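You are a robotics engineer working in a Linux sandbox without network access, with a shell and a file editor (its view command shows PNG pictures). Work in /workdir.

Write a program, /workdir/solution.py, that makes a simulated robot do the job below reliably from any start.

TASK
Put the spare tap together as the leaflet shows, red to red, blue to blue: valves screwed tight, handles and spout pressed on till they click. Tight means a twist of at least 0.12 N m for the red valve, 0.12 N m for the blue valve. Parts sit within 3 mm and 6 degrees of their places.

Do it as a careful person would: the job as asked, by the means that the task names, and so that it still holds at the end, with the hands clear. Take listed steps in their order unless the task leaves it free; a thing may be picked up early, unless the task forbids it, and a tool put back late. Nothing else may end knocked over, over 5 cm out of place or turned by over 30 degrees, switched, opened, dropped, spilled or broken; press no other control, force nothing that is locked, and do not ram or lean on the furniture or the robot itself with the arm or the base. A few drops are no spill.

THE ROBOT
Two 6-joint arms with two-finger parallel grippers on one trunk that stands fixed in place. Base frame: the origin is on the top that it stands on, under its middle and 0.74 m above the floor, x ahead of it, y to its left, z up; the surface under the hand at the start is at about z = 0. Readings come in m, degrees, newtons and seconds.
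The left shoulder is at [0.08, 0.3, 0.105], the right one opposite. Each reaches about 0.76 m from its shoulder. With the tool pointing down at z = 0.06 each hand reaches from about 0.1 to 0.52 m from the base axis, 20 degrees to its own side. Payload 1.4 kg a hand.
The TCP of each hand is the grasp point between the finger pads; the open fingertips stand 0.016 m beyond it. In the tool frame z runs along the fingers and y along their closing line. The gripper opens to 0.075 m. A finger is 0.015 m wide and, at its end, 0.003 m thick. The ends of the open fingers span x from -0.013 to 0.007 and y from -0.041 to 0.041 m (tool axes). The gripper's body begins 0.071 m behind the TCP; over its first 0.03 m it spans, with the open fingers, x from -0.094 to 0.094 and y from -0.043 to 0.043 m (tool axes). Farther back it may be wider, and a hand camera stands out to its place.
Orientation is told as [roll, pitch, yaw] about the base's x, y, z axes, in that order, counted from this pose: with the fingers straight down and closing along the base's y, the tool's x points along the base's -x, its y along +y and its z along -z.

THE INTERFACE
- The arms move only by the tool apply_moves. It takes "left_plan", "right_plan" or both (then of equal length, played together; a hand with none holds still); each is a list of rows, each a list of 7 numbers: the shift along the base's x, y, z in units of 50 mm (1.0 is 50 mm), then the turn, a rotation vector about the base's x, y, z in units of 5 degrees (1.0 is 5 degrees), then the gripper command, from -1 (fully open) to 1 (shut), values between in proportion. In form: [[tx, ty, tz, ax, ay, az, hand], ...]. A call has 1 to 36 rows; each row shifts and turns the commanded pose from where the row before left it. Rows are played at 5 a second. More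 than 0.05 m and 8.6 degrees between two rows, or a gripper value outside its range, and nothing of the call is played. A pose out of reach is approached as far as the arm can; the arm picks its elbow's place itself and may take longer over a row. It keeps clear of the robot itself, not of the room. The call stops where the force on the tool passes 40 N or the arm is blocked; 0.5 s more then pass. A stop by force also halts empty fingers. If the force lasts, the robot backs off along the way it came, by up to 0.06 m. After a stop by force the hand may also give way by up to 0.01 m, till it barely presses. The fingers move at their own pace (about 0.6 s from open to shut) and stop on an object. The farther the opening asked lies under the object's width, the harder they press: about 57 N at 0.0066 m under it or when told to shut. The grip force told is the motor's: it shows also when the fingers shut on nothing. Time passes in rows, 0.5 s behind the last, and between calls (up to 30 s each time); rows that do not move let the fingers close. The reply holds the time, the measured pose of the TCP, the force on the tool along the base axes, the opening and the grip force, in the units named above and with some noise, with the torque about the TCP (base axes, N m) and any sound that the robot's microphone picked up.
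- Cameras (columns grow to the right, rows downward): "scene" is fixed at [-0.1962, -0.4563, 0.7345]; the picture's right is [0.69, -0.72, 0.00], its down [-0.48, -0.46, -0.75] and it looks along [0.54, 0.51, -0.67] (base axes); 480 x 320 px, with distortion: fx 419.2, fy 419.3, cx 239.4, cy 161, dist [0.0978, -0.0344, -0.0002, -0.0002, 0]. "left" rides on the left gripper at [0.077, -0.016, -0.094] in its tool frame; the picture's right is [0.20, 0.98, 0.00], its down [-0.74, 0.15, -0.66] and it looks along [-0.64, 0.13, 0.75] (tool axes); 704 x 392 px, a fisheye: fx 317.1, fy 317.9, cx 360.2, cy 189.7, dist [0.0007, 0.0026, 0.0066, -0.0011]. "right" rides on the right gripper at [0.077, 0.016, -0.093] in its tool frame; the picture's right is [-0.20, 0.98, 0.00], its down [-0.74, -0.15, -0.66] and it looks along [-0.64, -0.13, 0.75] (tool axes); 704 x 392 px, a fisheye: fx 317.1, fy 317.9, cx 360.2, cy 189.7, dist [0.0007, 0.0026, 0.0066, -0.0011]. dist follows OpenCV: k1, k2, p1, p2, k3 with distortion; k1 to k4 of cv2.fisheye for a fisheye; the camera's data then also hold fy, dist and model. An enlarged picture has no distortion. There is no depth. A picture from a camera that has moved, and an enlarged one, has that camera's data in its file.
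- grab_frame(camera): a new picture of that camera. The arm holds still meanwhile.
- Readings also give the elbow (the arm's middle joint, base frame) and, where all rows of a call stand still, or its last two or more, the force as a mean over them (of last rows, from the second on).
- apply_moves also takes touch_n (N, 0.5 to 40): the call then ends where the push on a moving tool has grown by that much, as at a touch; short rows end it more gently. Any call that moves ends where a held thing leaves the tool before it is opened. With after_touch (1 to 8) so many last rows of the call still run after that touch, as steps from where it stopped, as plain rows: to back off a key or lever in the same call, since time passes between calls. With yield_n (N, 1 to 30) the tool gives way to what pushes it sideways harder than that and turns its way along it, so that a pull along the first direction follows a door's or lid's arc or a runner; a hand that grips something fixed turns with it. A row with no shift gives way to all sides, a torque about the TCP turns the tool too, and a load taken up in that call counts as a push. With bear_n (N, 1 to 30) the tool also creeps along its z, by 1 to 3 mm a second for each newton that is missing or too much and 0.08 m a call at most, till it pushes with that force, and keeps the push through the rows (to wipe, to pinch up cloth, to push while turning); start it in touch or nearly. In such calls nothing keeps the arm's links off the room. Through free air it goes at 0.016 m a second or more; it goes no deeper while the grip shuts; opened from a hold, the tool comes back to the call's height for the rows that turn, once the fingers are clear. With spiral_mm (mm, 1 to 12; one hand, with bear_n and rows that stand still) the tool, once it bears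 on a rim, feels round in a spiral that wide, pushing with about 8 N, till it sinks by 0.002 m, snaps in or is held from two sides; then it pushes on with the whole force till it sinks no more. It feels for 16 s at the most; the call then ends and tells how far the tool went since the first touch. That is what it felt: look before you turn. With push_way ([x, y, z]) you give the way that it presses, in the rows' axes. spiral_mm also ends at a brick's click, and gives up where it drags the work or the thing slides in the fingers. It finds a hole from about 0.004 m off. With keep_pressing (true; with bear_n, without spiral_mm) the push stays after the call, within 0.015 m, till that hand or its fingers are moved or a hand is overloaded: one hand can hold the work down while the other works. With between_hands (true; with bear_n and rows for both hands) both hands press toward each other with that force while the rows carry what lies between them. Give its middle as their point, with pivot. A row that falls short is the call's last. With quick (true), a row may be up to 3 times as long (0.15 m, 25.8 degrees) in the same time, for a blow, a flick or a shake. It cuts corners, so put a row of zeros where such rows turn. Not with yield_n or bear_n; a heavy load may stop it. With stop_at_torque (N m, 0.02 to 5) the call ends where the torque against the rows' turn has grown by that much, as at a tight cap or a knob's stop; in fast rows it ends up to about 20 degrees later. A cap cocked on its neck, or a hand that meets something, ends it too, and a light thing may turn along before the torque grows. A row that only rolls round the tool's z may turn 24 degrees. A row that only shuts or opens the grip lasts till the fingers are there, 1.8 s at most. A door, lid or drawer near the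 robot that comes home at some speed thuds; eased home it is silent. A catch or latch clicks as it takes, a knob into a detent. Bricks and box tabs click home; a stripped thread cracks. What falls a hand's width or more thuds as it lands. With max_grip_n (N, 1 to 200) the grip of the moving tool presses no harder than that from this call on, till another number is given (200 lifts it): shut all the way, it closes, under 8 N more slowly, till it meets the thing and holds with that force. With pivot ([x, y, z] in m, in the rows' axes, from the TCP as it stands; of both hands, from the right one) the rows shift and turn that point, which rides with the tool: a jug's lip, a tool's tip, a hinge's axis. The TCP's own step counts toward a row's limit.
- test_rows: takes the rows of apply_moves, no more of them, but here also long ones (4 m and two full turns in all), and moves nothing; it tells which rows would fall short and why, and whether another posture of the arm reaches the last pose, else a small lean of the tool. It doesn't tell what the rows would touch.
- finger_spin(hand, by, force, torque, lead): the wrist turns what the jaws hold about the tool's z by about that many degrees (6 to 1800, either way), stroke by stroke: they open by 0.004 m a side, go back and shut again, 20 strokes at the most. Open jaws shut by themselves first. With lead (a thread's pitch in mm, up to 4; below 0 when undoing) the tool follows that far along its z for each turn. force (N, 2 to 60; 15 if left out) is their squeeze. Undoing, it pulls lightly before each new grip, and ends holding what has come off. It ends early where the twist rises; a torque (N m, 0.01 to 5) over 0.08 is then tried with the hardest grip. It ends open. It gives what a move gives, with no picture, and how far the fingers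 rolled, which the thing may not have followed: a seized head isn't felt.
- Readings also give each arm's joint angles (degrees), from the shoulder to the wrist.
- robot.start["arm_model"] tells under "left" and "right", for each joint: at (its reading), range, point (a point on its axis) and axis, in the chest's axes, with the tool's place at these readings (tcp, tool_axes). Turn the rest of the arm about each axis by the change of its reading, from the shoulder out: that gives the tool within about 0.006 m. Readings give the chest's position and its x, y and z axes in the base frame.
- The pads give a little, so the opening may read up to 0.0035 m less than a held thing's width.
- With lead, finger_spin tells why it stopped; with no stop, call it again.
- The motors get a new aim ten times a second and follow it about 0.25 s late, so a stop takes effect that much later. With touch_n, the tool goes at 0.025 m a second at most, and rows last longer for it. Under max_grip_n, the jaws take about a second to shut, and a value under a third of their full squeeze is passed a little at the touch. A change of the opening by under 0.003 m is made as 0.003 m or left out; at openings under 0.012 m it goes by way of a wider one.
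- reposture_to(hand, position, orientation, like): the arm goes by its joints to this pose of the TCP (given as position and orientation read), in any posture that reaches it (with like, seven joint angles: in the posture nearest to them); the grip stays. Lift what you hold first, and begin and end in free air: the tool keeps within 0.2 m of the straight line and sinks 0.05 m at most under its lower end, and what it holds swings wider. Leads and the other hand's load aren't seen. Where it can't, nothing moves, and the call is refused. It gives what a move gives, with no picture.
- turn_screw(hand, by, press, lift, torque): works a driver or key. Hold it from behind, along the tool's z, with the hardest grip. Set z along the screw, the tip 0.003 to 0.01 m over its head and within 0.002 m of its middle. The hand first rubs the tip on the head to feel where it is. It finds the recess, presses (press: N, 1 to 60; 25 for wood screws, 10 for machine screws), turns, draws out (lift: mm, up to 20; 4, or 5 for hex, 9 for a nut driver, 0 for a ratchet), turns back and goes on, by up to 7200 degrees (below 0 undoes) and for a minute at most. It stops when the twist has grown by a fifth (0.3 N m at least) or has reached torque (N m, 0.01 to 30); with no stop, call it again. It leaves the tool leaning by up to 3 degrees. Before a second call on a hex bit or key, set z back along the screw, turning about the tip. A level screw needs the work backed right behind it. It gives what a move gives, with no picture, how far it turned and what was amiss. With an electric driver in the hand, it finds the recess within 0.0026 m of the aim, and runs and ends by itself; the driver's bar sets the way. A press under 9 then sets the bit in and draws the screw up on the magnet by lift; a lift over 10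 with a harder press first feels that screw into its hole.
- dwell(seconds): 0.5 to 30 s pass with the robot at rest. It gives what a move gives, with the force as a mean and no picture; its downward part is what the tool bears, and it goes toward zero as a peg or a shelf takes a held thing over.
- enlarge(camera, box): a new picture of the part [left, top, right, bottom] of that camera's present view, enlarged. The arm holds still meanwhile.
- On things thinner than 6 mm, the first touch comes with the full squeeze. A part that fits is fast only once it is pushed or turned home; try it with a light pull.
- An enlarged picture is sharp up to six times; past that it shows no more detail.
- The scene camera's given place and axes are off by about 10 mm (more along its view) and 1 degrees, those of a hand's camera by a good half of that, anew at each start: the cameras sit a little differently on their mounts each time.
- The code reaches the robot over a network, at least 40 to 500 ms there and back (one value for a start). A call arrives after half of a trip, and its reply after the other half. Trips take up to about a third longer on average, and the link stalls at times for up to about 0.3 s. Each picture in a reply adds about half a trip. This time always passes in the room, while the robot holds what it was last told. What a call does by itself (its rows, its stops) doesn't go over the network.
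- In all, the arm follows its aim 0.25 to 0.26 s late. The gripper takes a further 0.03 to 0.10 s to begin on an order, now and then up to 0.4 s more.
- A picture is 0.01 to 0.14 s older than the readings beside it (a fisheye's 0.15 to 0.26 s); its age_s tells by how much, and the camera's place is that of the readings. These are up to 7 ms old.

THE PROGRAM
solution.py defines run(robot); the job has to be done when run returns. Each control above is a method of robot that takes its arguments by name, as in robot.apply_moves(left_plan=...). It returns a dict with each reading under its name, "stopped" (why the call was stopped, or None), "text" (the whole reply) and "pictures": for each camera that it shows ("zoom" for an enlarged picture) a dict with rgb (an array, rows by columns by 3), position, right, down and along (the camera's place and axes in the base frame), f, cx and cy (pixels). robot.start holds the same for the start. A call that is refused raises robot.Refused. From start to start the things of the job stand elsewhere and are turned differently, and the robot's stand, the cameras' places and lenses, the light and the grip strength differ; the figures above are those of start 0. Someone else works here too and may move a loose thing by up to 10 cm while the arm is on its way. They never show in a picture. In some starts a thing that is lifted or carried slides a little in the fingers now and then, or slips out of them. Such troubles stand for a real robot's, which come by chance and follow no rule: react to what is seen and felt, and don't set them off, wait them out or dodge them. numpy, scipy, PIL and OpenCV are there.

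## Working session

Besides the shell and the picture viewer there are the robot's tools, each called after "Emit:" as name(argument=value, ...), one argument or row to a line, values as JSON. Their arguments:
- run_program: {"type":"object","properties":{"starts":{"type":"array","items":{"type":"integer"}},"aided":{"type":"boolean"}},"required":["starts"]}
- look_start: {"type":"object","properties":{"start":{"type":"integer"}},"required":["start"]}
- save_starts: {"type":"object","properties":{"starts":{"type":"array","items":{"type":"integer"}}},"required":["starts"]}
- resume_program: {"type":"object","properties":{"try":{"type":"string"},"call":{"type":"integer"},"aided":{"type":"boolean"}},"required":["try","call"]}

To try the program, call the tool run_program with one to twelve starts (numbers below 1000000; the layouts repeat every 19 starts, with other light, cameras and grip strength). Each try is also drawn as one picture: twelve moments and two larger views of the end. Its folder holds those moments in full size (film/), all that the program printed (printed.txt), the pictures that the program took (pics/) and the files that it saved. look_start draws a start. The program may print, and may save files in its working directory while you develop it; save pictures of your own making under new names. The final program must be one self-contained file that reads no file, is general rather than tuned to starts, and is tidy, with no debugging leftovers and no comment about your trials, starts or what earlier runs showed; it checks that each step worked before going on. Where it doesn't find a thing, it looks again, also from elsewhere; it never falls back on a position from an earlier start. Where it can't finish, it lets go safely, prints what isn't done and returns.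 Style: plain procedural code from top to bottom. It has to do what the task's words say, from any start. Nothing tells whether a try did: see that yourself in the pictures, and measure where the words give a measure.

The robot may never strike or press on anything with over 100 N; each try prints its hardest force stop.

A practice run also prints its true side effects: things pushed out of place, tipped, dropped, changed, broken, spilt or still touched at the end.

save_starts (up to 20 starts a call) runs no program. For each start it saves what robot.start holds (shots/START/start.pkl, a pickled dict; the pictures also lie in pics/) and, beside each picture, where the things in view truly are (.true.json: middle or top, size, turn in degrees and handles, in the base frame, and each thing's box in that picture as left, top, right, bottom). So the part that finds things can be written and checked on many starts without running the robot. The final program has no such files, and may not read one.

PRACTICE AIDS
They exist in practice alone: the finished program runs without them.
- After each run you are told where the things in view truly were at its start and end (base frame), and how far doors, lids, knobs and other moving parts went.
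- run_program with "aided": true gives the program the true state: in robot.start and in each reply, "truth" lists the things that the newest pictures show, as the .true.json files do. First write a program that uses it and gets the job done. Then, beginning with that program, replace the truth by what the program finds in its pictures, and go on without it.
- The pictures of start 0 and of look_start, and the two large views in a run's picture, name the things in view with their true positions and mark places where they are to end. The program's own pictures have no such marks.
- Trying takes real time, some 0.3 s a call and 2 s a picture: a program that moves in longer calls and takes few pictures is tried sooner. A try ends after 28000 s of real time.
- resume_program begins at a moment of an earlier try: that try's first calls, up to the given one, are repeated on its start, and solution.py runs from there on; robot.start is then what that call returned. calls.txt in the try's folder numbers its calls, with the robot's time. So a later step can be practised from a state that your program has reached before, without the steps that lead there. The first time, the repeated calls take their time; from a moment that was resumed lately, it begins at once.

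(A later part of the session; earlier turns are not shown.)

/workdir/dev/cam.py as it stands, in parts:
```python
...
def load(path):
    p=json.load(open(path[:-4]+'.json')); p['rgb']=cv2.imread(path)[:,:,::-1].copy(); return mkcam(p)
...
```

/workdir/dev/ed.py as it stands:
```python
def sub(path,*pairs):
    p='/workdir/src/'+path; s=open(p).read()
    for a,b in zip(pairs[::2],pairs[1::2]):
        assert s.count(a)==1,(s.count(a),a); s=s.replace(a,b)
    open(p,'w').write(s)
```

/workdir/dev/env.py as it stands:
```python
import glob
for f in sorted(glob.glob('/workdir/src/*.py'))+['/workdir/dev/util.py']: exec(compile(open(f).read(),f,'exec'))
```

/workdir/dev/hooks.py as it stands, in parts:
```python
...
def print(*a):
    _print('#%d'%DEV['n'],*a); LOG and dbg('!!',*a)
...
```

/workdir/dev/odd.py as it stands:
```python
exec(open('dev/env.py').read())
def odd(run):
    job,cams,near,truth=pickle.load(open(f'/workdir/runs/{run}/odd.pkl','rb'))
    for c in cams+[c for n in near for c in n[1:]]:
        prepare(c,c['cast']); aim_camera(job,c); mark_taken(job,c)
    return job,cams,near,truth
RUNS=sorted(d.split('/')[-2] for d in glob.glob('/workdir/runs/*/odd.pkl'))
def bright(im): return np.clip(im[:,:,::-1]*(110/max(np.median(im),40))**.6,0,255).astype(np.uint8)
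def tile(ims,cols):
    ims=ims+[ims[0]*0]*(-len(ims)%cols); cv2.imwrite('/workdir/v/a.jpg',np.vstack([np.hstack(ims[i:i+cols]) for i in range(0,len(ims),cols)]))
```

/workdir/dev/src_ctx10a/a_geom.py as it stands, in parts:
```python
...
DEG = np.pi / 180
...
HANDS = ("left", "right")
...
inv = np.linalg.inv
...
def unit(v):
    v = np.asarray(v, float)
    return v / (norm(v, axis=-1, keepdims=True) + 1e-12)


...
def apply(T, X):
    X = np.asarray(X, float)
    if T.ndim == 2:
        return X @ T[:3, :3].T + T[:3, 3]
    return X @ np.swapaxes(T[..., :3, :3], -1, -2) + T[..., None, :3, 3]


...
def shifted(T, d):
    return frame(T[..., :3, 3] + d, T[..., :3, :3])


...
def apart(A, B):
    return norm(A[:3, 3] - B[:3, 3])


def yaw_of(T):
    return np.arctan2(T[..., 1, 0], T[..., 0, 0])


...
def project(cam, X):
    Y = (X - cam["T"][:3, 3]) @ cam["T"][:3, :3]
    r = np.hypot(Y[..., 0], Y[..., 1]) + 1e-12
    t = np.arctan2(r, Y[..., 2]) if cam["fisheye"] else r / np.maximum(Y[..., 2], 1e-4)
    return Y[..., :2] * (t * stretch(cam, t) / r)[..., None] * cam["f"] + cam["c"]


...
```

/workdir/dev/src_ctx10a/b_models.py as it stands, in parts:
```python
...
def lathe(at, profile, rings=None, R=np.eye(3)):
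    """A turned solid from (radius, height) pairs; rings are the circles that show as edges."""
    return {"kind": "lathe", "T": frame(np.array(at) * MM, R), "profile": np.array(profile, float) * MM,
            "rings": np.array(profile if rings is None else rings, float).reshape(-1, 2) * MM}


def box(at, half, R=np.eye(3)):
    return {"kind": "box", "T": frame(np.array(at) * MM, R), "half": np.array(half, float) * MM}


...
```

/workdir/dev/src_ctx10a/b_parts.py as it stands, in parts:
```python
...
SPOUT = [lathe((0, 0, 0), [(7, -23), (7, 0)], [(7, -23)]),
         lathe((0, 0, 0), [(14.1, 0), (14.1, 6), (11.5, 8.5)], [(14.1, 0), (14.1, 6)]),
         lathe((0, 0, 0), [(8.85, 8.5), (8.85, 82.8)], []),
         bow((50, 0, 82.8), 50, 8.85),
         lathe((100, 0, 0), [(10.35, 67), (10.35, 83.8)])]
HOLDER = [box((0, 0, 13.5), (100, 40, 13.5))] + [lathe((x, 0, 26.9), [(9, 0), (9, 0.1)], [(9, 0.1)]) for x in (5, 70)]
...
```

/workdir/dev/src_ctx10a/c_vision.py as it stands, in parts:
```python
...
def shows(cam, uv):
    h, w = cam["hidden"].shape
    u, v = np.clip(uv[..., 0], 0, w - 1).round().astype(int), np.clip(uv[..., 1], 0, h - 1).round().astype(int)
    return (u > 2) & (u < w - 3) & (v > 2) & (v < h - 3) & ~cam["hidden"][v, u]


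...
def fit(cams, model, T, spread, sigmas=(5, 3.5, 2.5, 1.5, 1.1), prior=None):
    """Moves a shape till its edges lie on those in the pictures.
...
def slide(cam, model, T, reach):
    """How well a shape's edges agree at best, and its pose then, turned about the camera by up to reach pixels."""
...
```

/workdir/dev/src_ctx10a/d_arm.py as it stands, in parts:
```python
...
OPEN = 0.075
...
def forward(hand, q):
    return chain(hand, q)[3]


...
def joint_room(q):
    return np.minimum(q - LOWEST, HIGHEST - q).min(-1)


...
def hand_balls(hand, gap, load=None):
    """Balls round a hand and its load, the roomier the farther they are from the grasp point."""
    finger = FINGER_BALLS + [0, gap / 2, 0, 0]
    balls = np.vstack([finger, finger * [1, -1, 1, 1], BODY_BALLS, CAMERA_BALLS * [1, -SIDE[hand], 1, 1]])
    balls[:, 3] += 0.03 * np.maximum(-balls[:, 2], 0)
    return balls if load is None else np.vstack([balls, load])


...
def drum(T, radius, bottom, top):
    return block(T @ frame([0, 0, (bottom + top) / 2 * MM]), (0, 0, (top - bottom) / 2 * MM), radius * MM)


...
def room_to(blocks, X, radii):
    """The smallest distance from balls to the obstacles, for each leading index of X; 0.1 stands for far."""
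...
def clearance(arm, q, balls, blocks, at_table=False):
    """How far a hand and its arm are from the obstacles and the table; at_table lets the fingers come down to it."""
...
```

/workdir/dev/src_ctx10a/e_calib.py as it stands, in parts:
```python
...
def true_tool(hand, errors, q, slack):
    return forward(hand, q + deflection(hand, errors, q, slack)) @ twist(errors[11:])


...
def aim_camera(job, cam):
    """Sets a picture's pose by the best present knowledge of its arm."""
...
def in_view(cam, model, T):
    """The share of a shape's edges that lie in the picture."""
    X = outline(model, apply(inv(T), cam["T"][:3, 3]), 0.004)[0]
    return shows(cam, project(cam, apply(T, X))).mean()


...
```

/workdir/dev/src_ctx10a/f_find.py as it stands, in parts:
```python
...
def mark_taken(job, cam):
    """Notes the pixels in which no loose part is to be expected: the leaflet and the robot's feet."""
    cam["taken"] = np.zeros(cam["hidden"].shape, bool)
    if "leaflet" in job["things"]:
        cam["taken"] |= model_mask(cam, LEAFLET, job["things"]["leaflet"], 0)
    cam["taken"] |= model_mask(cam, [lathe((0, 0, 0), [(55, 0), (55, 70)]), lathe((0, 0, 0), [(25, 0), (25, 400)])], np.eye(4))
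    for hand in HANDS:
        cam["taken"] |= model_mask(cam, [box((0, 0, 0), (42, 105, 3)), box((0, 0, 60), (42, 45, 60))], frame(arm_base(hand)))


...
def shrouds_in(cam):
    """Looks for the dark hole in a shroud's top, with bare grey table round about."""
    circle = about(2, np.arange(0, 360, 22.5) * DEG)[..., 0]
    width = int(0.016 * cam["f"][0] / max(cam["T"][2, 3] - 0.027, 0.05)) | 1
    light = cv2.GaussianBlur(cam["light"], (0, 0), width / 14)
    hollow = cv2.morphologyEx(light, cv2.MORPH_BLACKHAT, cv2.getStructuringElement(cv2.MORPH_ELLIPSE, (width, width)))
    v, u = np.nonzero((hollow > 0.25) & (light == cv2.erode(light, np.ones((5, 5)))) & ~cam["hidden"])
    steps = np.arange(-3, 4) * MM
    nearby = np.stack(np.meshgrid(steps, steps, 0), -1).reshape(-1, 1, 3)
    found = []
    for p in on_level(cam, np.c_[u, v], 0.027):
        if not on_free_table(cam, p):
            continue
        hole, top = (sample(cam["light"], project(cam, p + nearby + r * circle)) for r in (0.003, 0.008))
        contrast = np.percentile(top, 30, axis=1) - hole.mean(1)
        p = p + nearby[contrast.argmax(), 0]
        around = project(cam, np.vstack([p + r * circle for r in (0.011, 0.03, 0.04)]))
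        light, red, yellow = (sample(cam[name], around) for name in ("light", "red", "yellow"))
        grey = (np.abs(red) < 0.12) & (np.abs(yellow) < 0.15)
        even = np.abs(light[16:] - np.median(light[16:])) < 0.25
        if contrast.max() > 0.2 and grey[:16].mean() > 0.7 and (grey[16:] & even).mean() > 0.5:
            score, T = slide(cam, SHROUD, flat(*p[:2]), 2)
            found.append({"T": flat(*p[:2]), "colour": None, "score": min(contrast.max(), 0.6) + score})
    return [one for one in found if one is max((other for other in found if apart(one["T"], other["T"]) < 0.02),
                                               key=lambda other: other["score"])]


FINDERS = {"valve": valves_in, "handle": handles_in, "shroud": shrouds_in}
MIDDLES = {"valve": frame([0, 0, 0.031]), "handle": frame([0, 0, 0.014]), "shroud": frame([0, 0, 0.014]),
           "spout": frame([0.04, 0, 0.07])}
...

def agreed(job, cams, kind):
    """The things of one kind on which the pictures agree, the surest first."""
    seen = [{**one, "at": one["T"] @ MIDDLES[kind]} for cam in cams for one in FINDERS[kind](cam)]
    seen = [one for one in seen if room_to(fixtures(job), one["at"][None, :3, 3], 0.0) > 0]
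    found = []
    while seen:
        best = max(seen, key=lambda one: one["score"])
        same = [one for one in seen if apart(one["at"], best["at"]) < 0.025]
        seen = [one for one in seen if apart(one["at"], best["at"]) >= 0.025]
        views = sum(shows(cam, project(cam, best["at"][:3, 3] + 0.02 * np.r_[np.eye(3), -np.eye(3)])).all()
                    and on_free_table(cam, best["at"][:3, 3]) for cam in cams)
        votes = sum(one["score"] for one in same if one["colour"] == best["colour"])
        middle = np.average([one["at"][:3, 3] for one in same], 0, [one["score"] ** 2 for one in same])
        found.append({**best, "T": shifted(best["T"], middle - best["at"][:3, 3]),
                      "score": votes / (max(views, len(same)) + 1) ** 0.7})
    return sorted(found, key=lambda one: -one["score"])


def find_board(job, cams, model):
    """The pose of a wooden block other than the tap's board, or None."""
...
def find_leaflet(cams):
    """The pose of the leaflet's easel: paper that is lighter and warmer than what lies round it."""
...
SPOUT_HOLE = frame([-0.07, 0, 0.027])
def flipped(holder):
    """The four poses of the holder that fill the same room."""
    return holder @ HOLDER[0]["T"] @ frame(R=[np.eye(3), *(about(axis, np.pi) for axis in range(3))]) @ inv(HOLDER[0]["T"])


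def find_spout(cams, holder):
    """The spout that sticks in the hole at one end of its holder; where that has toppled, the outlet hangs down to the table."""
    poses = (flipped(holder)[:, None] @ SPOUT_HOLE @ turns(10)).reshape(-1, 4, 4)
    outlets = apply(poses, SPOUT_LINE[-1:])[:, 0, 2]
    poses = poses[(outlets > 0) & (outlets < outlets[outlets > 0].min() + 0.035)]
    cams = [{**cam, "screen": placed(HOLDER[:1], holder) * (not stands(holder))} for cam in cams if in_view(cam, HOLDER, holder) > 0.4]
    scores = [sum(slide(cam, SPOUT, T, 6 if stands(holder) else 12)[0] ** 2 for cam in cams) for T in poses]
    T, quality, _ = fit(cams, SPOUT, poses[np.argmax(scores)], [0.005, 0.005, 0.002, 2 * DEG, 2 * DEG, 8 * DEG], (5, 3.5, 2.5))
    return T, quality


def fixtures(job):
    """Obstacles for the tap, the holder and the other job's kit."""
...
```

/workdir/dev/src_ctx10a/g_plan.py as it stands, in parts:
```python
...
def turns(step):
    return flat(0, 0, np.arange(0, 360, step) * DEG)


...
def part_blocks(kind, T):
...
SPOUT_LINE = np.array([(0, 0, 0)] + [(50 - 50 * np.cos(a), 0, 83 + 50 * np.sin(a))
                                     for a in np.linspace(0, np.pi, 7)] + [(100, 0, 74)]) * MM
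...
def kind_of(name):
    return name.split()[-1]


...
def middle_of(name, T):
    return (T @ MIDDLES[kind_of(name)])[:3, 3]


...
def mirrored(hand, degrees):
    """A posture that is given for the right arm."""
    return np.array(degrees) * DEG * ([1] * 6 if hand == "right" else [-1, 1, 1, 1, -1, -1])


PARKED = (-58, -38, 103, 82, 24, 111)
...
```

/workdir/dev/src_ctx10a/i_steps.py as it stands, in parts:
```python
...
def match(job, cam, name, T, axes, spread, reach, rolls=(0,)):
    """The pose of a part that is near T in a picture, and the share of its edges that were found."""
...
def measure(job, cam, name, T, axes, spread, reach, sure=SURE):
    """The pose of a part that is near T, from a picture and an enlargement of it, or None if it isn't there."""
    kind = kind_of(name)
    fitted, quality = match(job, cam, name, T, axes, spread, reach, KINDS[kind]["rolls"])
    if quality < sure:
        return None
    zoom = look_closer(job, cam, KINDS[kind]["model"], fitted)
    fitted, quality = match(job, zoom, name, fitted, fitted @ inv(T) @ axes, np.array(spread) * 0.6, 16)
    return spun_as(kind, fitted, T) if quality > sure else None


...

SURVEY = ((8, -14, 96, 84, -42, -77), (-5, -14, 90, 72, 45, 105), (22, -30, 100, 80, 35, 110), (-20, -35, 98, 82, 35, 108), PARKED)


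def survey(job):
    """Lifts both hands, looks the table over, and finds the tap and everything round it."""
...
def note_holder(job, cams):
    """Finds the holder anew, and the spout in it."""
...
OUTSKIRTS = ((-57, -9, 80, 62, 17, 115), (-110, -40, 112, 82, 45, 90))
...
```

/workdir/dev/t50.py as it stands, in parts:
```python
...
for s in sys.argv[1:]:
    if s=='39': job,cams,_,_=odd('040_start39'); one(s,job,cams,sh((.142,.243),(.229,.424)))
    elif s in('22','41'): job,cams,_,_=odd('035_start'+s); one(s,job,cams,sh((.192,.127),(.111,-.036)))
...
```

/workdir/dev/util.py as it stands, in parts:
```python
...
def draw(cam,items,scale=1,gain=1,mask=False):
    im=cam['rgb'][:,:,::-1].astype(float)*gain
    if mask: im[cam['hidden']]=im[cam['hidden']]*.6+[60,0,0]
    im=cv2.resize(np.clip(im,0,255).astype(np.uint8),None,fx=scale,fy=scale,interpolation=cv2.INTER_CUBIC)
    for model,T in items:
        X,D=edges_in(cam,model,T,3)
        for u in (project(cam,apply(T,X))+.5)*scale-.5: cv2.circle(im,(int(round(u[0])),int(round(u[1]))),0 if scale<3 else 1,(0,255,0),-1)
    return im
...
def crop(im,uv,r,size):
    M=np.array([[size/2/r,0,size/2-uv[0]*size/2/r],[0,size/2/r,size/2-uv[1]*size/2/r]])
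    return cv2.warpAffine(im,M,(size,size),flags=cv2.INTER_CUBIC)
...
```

```bash
cd /workdir; cat > dev/t51.py <<'E'
exec(open('dev/odd.py').read())
s=int(sys.argv[1]); job,cams,truth=survey(s)
job['things']=th={}; job['parts']={}; job.setdefault('on_tap',set()); job.setdefault('fallen',set())
for a in job['arms'].values(): a['load']=None
th['leaflet']=find_leaflet(cams)
for c in cams: mark_taken(job,c)
holder=find_board(job,cams,HOLDER); print(holder[:3,3],yaw_of(holder)/DEG,[t for t in truth if 'spout' in t['name'] or 'holder' in t['name']])
poses = (flipped(holder)[:, None] @ SPOUT_HOLE @ turns(10)).reshape(-1, 4, 4)
outlets = apply(poses, SPOUT_LINE[-1:])[:, 0, 2]
poses = poses[(outlets > 0) & (outlets < outlets[outlets > 0].min() + 0.035)]
cs=[c for c in cams if in_view(c,HOLDER,holder)>.4]; print(len(cs),len(poses))
S=np.array([[slide(cam, SPOUT, T, 6)[0] for cam in cs] for T in poses]); sc=(S**2).sum(1)
for k in np.argsort(-sc)[:6]:
    T,q,_=fit(cs, SPOUT, poses[k], [0.005, 0.005, 0.002, 2 * DEG, 2 * DEG, 8 * DEG], (5, 3.5, 2.5))
    print(k,round(sc[k],3),S[k],poses[k][:3,3],round(yaw_of(poses[k])/DEG),round(q,2),apply(T,[.048,0,.063]))
T,q=find_spout(cams,holder)
tile([crop(draw(c,[(SPOUT,T),(HOLDER,holder)],1,1),project(c,middle_of('spout',T)),130,400) for c in cs],3)
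E
python3 dev/t51.py 15
```

```text
[ 0.26 -0.18  0.  ] -114.25190383536444 [{'name': 'swan spout', 'centre': [0.255, -0.092, 0.089], 'size': [0.028, 0.125, 0.166], 'yaw': -119.0, 'tilt': 2, 'foot_top_z': [0.003, 0.174]}, {'name': 'valve holder', 'centre': [0.271, -0.18, 0.014], 'size': [0.2, 0.08, 0.027], 'yaw': -115.0, 'tilt': 0, 'foot_top_z': [0.0, 0.027]}, {'name': 'filter spout', 'centre': [0.337, 0.598, 0.085], 'size': [0.018, 0.085, 0.159], 'yaw': -30.0, 'tilt': 3, 'foot_top_z': [0.004, 0.167]}, {'name': 'spout holder', 'centre': [0.31, 0.63, 0.013], 'size': [0.07, 0.15, 0.025], 'yaw': -90.0, 'tilt': 0, 'foot_top_z': [0.0, 0.025]}]
7 72
35 0.942 [0.42 0.5  0.45 0.33 0.36 0.17 0.24] [ 0.28 -0.12  0.03] -124 0.56 [ 0.26 -0.16  0.09]
0 0.91 [0.46 0.5  0.41 0.26 0.4  0.17 0.16] [ 0.28 -0.12  0.03] -114 0.53 [ 0.26 -0.16  0.09]
27 0.833 [0.49 0.27 0.33 0.34 0.37 0.23 0.34] [ 0.28 -0.12  0.03] 156 0.68 [ 0.24 -0.09  0.09]
34 0.799 [0.31 0.5  0.43 0.28 0.34 0.21 0.19] [ 0.28 -0.12  0.03] -134 0.55 [ 0.25 -0.15  0.09]
1 0.777 [0.45 0.38 0.41 0.25 0.39 0.17 0.15] [ 0.28 -0.12  0.03] -104 0.52 [ 0.28 -0.16  0.09]
26 0.763 [0.48 0.35 0.27 0.34 0.3  0.26 0.26] [ 0.28 -0.12  0.03] 146 0.69 [ 0.24 -0.09  0.09]
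```

View /workdir/v/a.jpg

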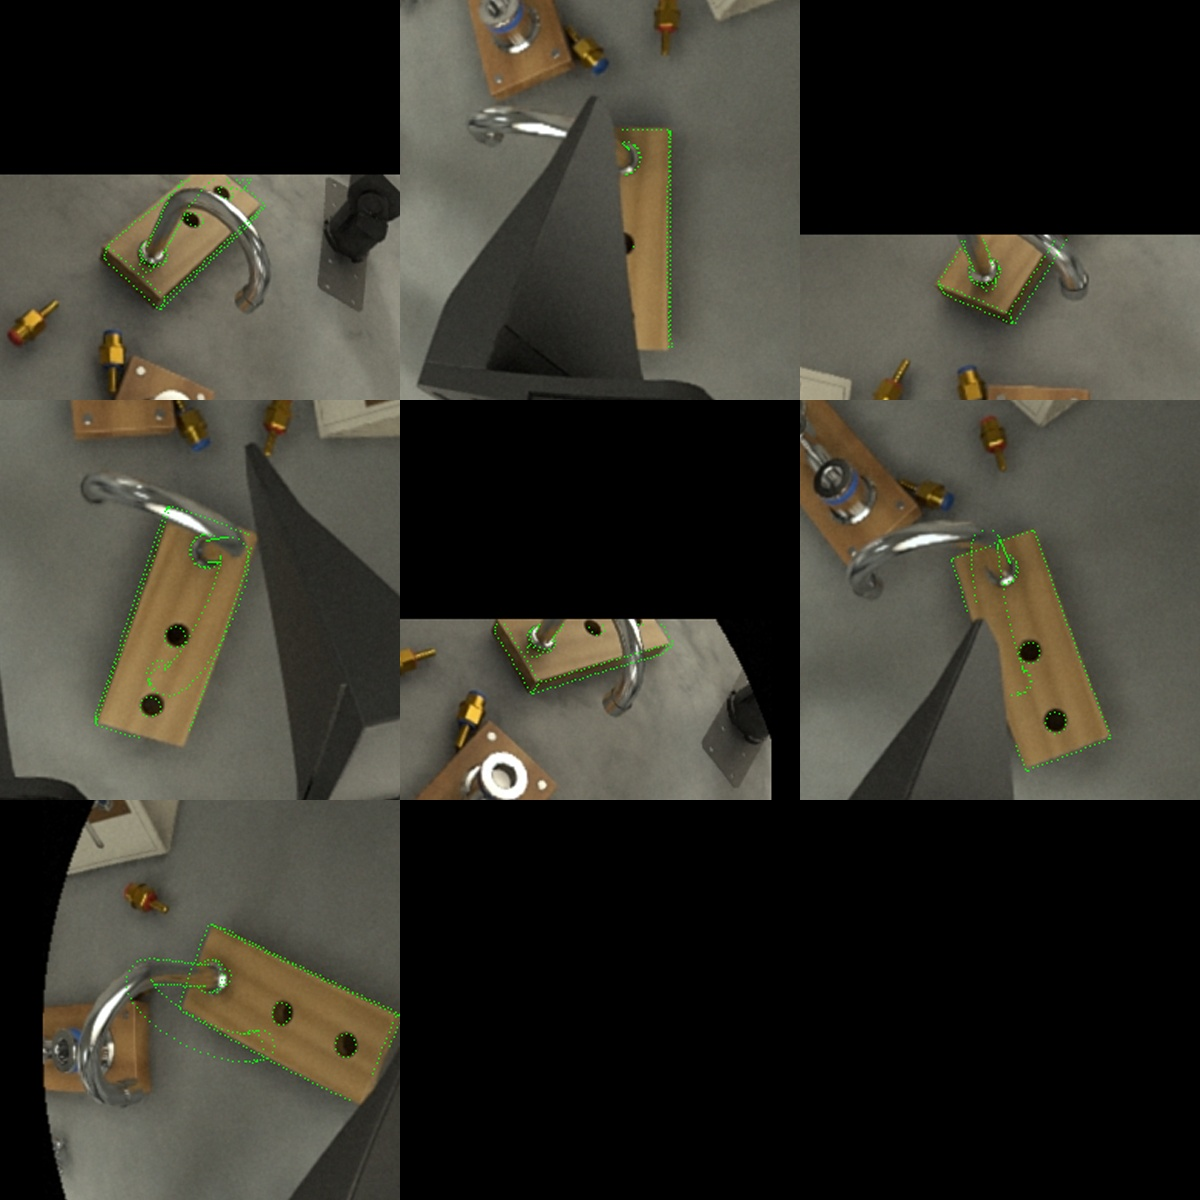

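```bash
cd /workdir; cat > /tmp/e.py <<'E'
exec(open('dev/ed.py').read())
sub('f_find.py','''    T, quality, _ = fit(cams, SPOUT, poses[np.argmax(scores)], [0.005, 0.005, 0.002, 2 * DEG, 2 * DEG, 8 * DEG], (5, 3.5, 2.5))
    return T, quality
''','''    fits = [fit(cams, SPOUT, T, [0.005, 0.005, 0.002, 2 * DEG, 2 * DEG, 8 * DEG], (5, 3.5, 2.5)) for T in poses[np.argsort(scores)[-10:]]]
    return max(fits, key=lambda found: found[1])[:2]
''')
sub('i_steps.py','''    fitted, quality = match(job, zoom, name, fitted, fitted @ inv(T) @ axes, np.array(spread) * 0.6, 16)
    return''','''    sight = unit(middle_of(name, fitted) - cam["T"][:3, 3])
    deeper = (middle_of(name, fitted) - middle_of(name, T)) @ sight
    starts = [fitted] + [shifted(fitted, -deeper * sight)] * int(abs(deeper) > 0.005)
    fitted, quality = max((match(job, zoom, name, start, start @ inv(T) @ axes, np.array(spread) * 0.6, 16) for start in starts),
                          key=lambda found: found[1])
    return''')
E
python3 /tmp/e.py
cat > dev/t52.py <<'E'
exec(open('dev/odd.py').read())
job,cams,_,_=odd('040_start39')
job['things']=th={}; job['parts']={}
for a in job['arms'].values(): a['load']=None
th['leaflet']=find_leaflet(cams)
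for c in cams: mark_taken(job,c)
dbg=lambda *a:None
note_holder(job,cams)
F=agreed(job,cams,'shroud')
for f in F[:5]: print(f['T'][:2,3],round(f['score'],2))
ims=[]
for f in F[:4]:
    row=[]
    for c in cams:
        p=f['T'][:3,3]+[0,0,.02]; uv=project(c,p)
        if shows(c,uv[None])[0] and len(row)<6:
            S=[o['score'] for o in shrouds_in(c) if apart(o['T'],f['T'])<.025]
            im=bright(c['rgb']); im[c['hidden']|c['taken']]=im[c['hidden']|c['taken']]*.6+[60,0,0]
            im=crop(im,uv,50,200); cv2.putText(im,str(np.round(S,2)),(2,14),0,.5,(0,255,0)); row.append(im)
    ims+=row+[row[0]*0]*(6-len(row))
tile(ims,6)
E
python3 dev/t52.py
```

```text
[0.22 0.43] 0.85
[0.25 0.77] 0.55
[ 0.16 -0.15] 0.37
[0.07 0.17] 0.34
[0.14 0.24] 0.32
```

View /workdir/v/a.jpg

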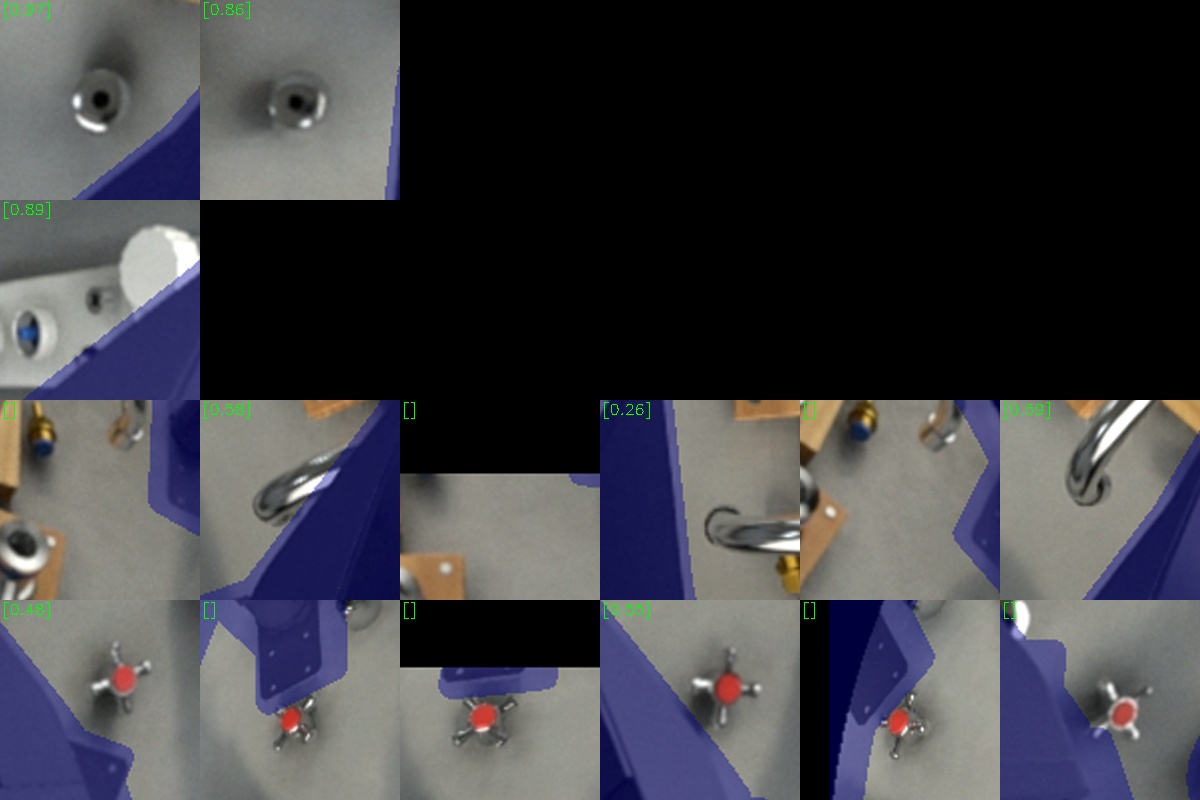

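```bash
cd /workdir; sed -i 's/for f in F\[:4\]:/for f in F[4:5]:/; s/len(row)<6/len(row)<8/; s/(6-len(row))/(8-len(row))/; s/tile(ims,6)/tile(ims,4)/; s/crop(im,uv,50,200)/crop(im,uv,50,260)/' dev/t52.py; python3 dev/t52.py >/dev/null
```

```text
(no output)
```

View /workdir/v/a.jpg

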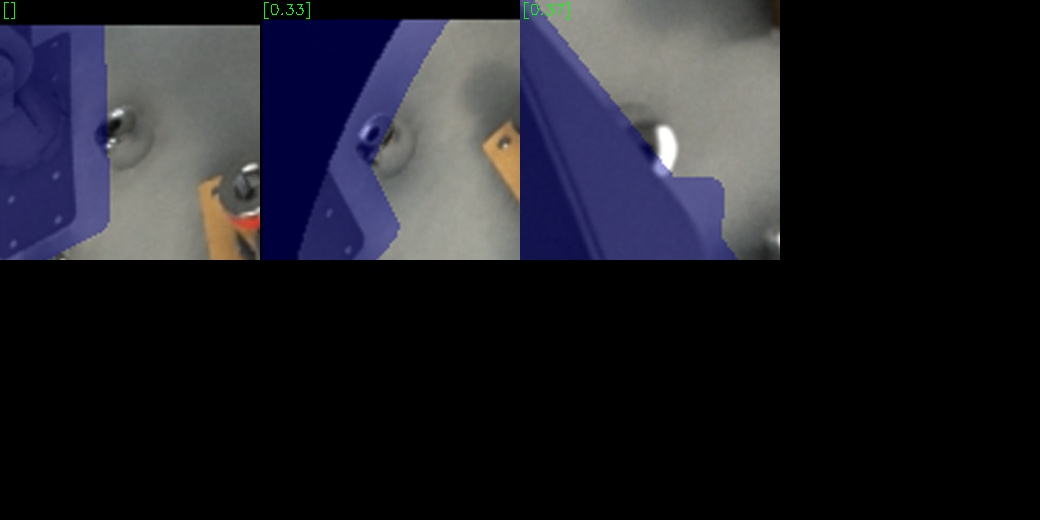

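```bash
cd /workdir; cat > /tmp/e.py <<'E'
exec(open('dev/ed.py').read())
sub('f_find.py','[box((0, 0, 0), (42, 105, 3)), box((0, 0, 60), (42, 45, 60))]','[box((0, 0, 0), (33, 102, 3)), lathe((0, 0, 0), [(36, 0), (36, 120)])]')
E
python3 /tmp/e.py
cat > dev/t53.py <<'E'
exec(open('dev/odd.py').read())
job,cams,_,_=odd('040_start39')
job['things']={}
def fake(hand,q):
    c={**next(c for c in cams if c['hand']==hand),'q':q}; aim_camera(job,c); mark_taken(job,c); return c
x,y=np.meshgrid(np.arange(-.02,.56,.01),np.arange(-.8,.8,.01),indexing='ij'); X=np.dstack([x,y,0*x+.02])
def cover(c):
    ok=np.ones(x.shape,bool); c={**c,'hidden':c['hidden']|c['taken']}
    for d in [(0,0,0),(.022,0,0),(-.022,0,0),(0,.022,0),(0,-.022,0)]: ok&=shows(c,project(c,X+d))
    return ok&(unit(X-c['T'][:3,3])[...,2]<-.72)
if __name__=='__main__' and len(sys.argv)>1:
    ims=[]
    for P in (SURVEY,SURVEY+OUTSKIRTS):
        n=sum(cover(fake(h,mirrored(h,p))).astype(int) for h in HANDS for p in P)
        im=np.array([(0,0,160),(0,140,255),(0,200,0),(200,200,0),(255,255,255)],np.uint8)[np.minimum(n,4)][::-1,::-1]
        im=cv2.resize(im,None,fx=7,fy=7,interpolation=cv2.INTER_NEAREST)
        for s in range(19):
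            for t in pickle.load(open(f'v/survey{s}.pkl','rb'))[2]:
                if any(k in t['name'] for k in('shroud','handle','red','blue')) and 'filter' not in t['name']: cv2.circle(im,(int((.795-t['centre'][1])*700),int((.555-t['centre'][0])*700)),3,(0,0,0),-1)
        ims.append(im)
    tile(ims,1)
    for p in SURVEY+OUTSKIRTS:
        c=fake('right',mirrored('right',p)); print(p,c['T'][:3,3],c['T'][:3,2],c['tool'][:3,3])
E
python3 dev/t53.py 1
```

```text
(8, -14, 96, 84, -42, -77) [ 0.24 -0.41  0.39] [ 0.47 -0.   -0.88] [ 0.3  -0.41  0.29]
(-5, -14, 90, 72, 45, 105) [ 0.32 -0.18  0.45] [ 0.28  0.07 -0.96] [ 0.34 -0.17  0.34]
(22, -30, 100, 80, 35, 110) [ 0.18 -0.11  0.43] [ 0.21  0.02 -0.98] [ 0.2  -0.1   0.32]
(-20, -35, 98, 82, 35, 108) [ 0.24 -0.22  0.45] [ 0.27 -0.16 -0.95] [ 0.27 -0.24  0.34]
(-58, -38, 103, 82, 24, 111) [ 0.25 -0.36  0.41] [-0.07 -0.32 -0.95] [ 0.24 -0.4   0.3 ]
(-57, -9, 80, 62, 17, 115) [ 0.34 -0.5   0.46] [-0.05 -0.5  -0.87] [ 0.33 -0.56  0.36]
(-110, -40, 112, 82, 45, 90) [ 0.16 -0.44  0.4 ] [-0.06 -0.34 -0.94] [ 0.15 -0.47  0.29]
```

View /workdir/v/a.jpg

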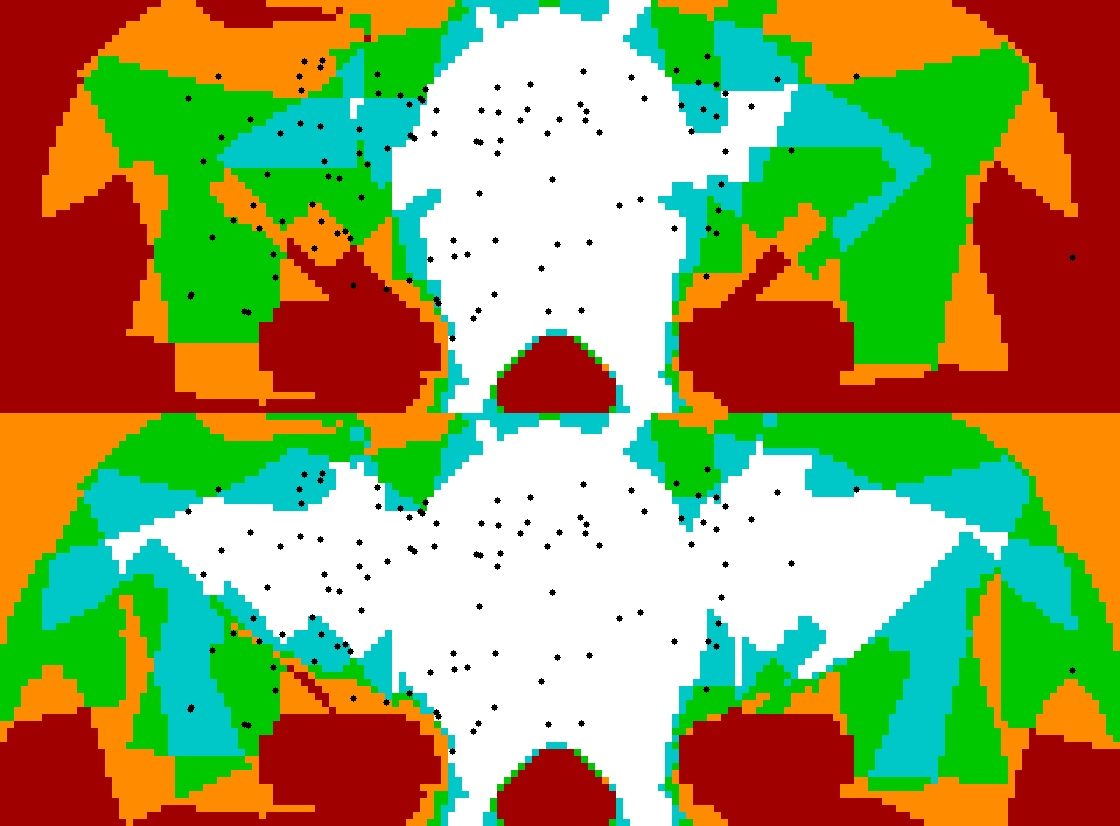

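```bash
cd /workdir; cat > dev/t54.py <<'E'
import sys; sys.argv=sys.argv[:1]
exec(open('dev/t53.py').read())
n=sum(cover(fake(h,mirrored(h,p))).astype(int) for h in HANDS for p in SURVEY)
zone=(x>.1)&(x<.3)&(y<-.15)&(y>-.5)
want=zone*np.array([3,2,.7,.2,0])[np.minimum(n,4)]
arm=job['arms']['right']; rng=np.random.default_rng(1)
Q=rng.uniform([-70,-60,40,30,-85,-115],[60,20,130,88,85,115],(200000,6))*DEG
Q=Q[joint_room(Q)>4*DEG]; T=forward('right',Q); C=T@arm['mount']
ok=(T[:,2,3]>.285)&(T[:,0,3]<.34)&(T[:,1,3]<-.12)&(C[:,2,2]<-.85)&(C[:,2,3]<.46)
Q=Q[ok]; print(len(Q))
room=clearance(arm,Q,hand_balls('right',OPEN),[drum(np.eye(4),25,0,900)]); Q=Q[room>.05]; print(len(Q))
c0=next(c for c in cams if c['hand']=='right'); hid=c0['hidden']
Xz=X[zone]; w=want[zone]; sc=[]
for q in Q[:6000]:
    c={**c0,'T':true_tool('right',arm['errors'],q,0)@arm['mount']}
    ok=np.ones(len(Xz),bool)
    for d in [(0,0,0),(.03,0,0),(-.03,0,0),(0,.03,0),(0,-.03,0)]: ok&=shows(c,project(c,Xz+d))
    sc.append((w*ok*(unit(Xz-c['T'][:3,3])[:,2]<-.8)).sum())
for k in np.argsort(sc)[::-1][:14]:
    c=fake('right',Q[k]); print((Q[k]/DEG).round(),round(sc[k]),round((want*cover(c)).sum()),c['T'][:3,3],c['T'][:3,2],c['tool'][:3,3])
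print(want.sum())
E
python3 dev/t54.py; sed -n 1,50p src/d_arm.py | grep -n -i "limit" 
```

```text
252
252
[-66. -25.  91.  78.  15. 104.] 678 576 [ 0.26 -0.44  0.42] [-0.25 -0.45 -0.86] [ 0.24 -0.49  0.32]
[-46. -13.  85.  81.  22.  86.] 639 483 [ 0.32 -0.36  0.4 ] [ 0.02 -0.51 -0.86] [ 0.32 -0.42  0.3 ]
[-68. -11.  82.  73.  20. 100.] 598 466 [ 0.29 -0.5   0.43] [-0.17 -0.48 -0.86] [ 0.27 -0.55  0.33]
[-57. -16.  88.  76.  18.  99.] 593 492 [ 0.31 -0.44  0.41] [-0.15 -0.45 -0.88] [ 0.3  -0.48  0.3 ]
[-63.  -4.  77.  77.  24.  97.] 530 484 [ 0.32 -0.5   0.42] [-0.11 -0.4  -0.91] [ 0.31 -0.54  0.31]
[-62. -23.  93.  71.  32.  97.] 512 425 [ 0.28 -0.41  0.44] [ 0.09 -0.49 -0.87] [ 0.29 -0.46  0.34]
[-59. -12.  90.  73.  31.  96.] 488 437 [ 0.31 -0.44  0.41] [ 0.02 -0.37 -0.93] [ 0.32 -0.48  0.3 ]
[-69.  -3.  75.  70.  27. 103.] 484 413 [ 0.3  -0.54  0.45] [-0.06 -0.45 -0.89] [ 0.3  -0.59  0.35]
[-51. -24. 102.  69.  37.  84.] 481 393 [ 0.29 -0.35  0.4 ] [ 0.26 -0.45 -0.86] [ 0.31 -0.4   0.29]
[-65. -27. 100.  77.  29. 100.] 466 429 [ 0.27 -0.42  0.41] [-0.05 -0.34 -0.94] [ 0.26 -0.45  0.3 ]
[ 52. -29. 108.  71. -37. -99.] 446 395 [ 0.26 -0.27  0.39] [ 0.26  0.42 -0.87] [ 0.3  -0.21  0.29]
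[-46. -25.  94.  68.  22. 108.] 411 355 [ 0.31 -0.37  0.44] [ 0.08 -0.48 -0.87] [ 0.32 -0.42  0.34]
[-43. -16.  98.  76.  41.  78.] 402 313 [ 0.3  -0.32  0.39] [ 0.28 -0.28 -0.92] [ 0.33 -0.35  0.29]
[-67.   4.  80.  73.  50.  74.] 392 360 [ 0.3  -0.49  0.41] [ 0.32 -0.36 -0.88] [ 0.33 -0.53  0.31]
786.5
```

```bash
cd /workdir; cat > dev/t54.py <<'E'
import sys; sys.argv=sys.argv[:1]
exec(open('dev/t53.py').read())
n=sum(cover(fake(h,mirrored(h,p))).astype(int) for h in HANDS for p in SURVEY)
zone=(x>.09)&(x<.3)&(y<-.15)&(y>-.5)&((x>.135)|(np.abs(y+.3)>.12))
arm=job['arms']['right']; rng=np.random.default_rng(1)
c0=next(c for c in cams if c['hand']=='right'); Xz=X[zone]
def score(q):
    T=true_tool('right',arm['errors'],q,0); C=T@arm['mount']
    if joint_room(q)<4*DEG or T[2,3]<.29 or T[0,3]>.34 or T[1,3]>-.12 or T[1,3]<-.52 or C[2,3]>.47 or clearance(arm,q,hand_balls('right',OPEN),[drum(np.eye(4),25,0,900)])<.05: return -1
    c={**c0,'T':C}; ok=np.ones(len(Xz),bool)
    for d in [(0,0,0),(.035,0,0),(-.035,0,0),(0,.035,0),(0,-.035,0)]: ok&=shows(c,project(c,Xz+d))
    return (w*ok*(unit(Xz-c['T'][:3,3])[:,2]<-.8)).sum()
for rnd in range(2):
    want=zone*np.array([3,2,.7,.2,0])[np.minimum(n,4)]; w=want[zone]; res=[]
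    for seed in [(-66,-25,91,78,15,104),(-46,-13,85,81,22,86),(52,-29,108,71,-37,-99),(8,-14,96,84,-42,-77),(-20,-35,98,82,35,108)]:
        q=np.array(seed)*DEG; s=score(q)
        for k in range(2500):
            r=q+rng.normal(size=6)*DEG*rng.choice([1,3,8]); t=score(r)
            if t>s: q,s=r,t
        c=fake('right',q); print((q/DEG).round(),round(s),round((want*cover(c)).sum()),'of',want.sum(),c['T'][:3,3],c['T'][:3,2],c['tool'][:3,3]); res.append((s,tuple(q)))
    n=n+cover(fake('right',np.array(max(res)[1])))*2
E
python3 dev/t54.py
```

```text
[-89. -45. 103.  83.   9. 112.] 572 580 of 597.9 [ 0.18 -0.44  0.4 ] [-0.45 -0.27 -0.85] [ 0.13 -0.46  0.3 ]
[-92. -33.  88.  82.  12. 112.] 568 578 of 597.9 [ 0.17 -0.48  0.46] [-0.42 -0.31 -0.85] [ 0.13 -0.51  0.36]
[ -3. -47.  87.  82. -26. -88.] 557 574 of 597.9 [ 0.06 -0.44  0.45] [ 0.9   0.2  -0.39] [ 0.16 -0.42  0.41]
[ -9. -36.  79.  83. -19. -93.] 563 575 of 597.9 [ 0.11 -0.45  0.47] [ 0.84  0.23 -0.5 ] [ 0.21 -0.42  0.41]
[-22. -32. 104.  83.  33. 112.] 293 343 of 597.9 [ 0.28 -0.25  0.4 ] [ 0.05 -0.11 -0.99] [ 0.28 -0.25  0.29]
[-71. -22.  87.  83.  20. 101.] 53 54 of 66.39999999999999 [ 0.25 -0.45  0.43] [-0.21 -0.4  -0.89] [ 0.23 -0.49  0.33]
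[-21. -26.  89.  82.  37.  62.] 65 65 of 66.39999999999999 [ 0.2  -0.21  0.42] [ 0.67 -0.31 -0.67] [ 0.28 -0.24  0.34]
[  79.  -28.   97.   83.  -28. -101.] 53 53 of 66.39999999999999 [ 0.22 -0.18  0.41] [-0.12  0.46 -0.88] [ 0.21 -0.12  0.31]
[ -4. -20.  87.  83. -35. -76.] 57 58 of 66.39999999999999 [ 0.18 -0.44  0.42] [ 0.71 -0.01 -0.7 ] [ 0.26 -0.45  0.34]
[ -3. -36.  83.  82.  25.  76.] 65 66 of 66.39999999999999 [ 0.13 -0.16  0.46] [ 0.77 -0.32 -0.56] [ 0.22 -0.2   0.39]
```

```bash
cd /workdir; cat > /tmp/e.py <<'E'
exec(open('dev/ed.py').read())
sub('i_steps.py','''SURVEY = ((8, -14, 96, 84, -42, -77), (-5, -14, 90, 72, 45, 105), (22, -30, 100, 80, 35, 110), (-20, -35, 98, 82, 35, 108), PARKED)
''','''SURVEY = ((8, -14, 96, 84, -42, -77), (-5, -14, 90, 72, 45, 105), (22, -30, 100, 80, 35, 110), (-20, -35, 98, 82, 35, 108),
          (-88, -37, 94, 82, 12, 111), PARKED)
''')
sub('f_find.py','''        if contrast.max() > 0.2 and grey[:16].mean() > 0.7 and (grey[16:] & even).mean() > 0.5:
''','''        if contrast.max() > 0.2 and grey[:16].mean() > 0.7 and (grey[16:] & even)[bare].mean() > 0.55:
''','''        even = np.abs(light[16:] - np.median(light[16:])) < 0.25
''','''        bare = shows({"hidden": cam["hidden"] | cam["taken"]}, around[16:])
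        bare |= bare.sum() < 12
        even = np.abs(light[16:] - np.median(light[16:][bare])) < 0.25
''',
'''def agreed(job, cams, kind):
    """The things of one kind on which the pictures agree, the surest first."""
    seen = [{**one, "at": one["T"] @ MIDDLES[kind]} for cam in cams for one in FINDERS[kind](cam)]
    seen = [one for one in seen if room_to(fixtures(job), one["at"][None, :3, 3], 0.0) > 0]
''','''def agreed(job, cams, kind):
    """The things of one kind on which the pictures agree, the surest first; what lies in line with another kind counts less."""
    others, seen = [solid for name, T in job["parts"].items() if kind_of(name) != kind for solid in part_blocks(kind_of(name), T)], []
    for cam in cams:
        for one in FINDERS[kind](cam):
            at = one["T"] @ MIDDLES[kind]
            if room_to(fixtures(job), at[None, :3, 3], 0.0) > 0:
                doubtful = kind == "shroud" and room_to(others, np.linspace(at[:3, 3], cam["T"][:3, 3], 100), 0.0) < 0.008
                seen.append({**one, "at": at, "score": one["score"] * (0.5 if doubtful else 1)})
''')
E
python3 /tmp/e.py; python3 dev/t53.py 1 >/dev/null; (python3 dev/t50.py 0 1 2 3 4 5 6 7 8 9 39 > /tmp/a.txt &  python3 dev/t50.py 10 11 12 13 14 15 16 17 18 22 41 > /tmp/b.txt; wait); cat /tmp/a.txt /tmp/b.txt
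```

```text
0 *1.53 *0.98 0.25 0.10 0.07 0.06 | spout 4 holder True
1 *1.05 *0.79 0.19 0.15 0.09 0.09 | spout 5 holder True
2 *1.01 *0.83 0.34 0.22 0.16 0.16 | spout 10 holder True
3 *1.49 *1.47 0.34 0.14 0.13 0.10 | spout 10 holder False
4 *1.06 *1.03 0.11 | spout 9 holder True
5 *1.63 *1.10 0.13 0.12 0.12 0.11 | spout 2 holder True
6 *0.63 *0.61 0.34 0.19 0.18 0.16 | spout 3 holder True
7 *1.36 *1.31 0.19 0.17 0.04 | spout 10 holder True
8 *1.71 *1.69 0.18 0.15 0.09 | spout 3 holder True
9 *1.54 *0.67 0.10 0.10 0.04 0.04 | spout 7 holder True
39 *0.85 *0.56 0.18 0.17 0.13 0.11 | spout None holder True
10 *1.20 *1.16 0.19 0.11 0.07 0.06 | spout 9 holder True
11 *1.05 *0.87 0.33 0.12 0.08 0.06 | spout 7 holder True
12 *1.36 *1.08 0.10 0.06 0.04 0.03 | spout 5 holder True
13 *1.55 *1.31 0.21 *0.19 0.16 0.13 | spout 21 holder True
14 *1.55 *0.62 0.08 0.03 0.02 | spout 6 holder True
15 *1.55 *0.62 0.27 0.11 0.10 0.09 | spout 12 holder True
16 *0.63 *0.55 0.24 0.10 0.05 0.05 | spout 5 holder True
17 *1.46 *0.91 0.11 0.10 0.08 0.08 | spout 10 holder True
18 *1.65 *1.01 0.11 0.10 0.10 0.07 | spout 9 holder True
22 *1.54 *1.48 0.30 0.15 0.09 0.03 | spout None holder False
41 *1.60 *1.46 0.25 0.22 0.22 0.17 | spout None holder False
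```

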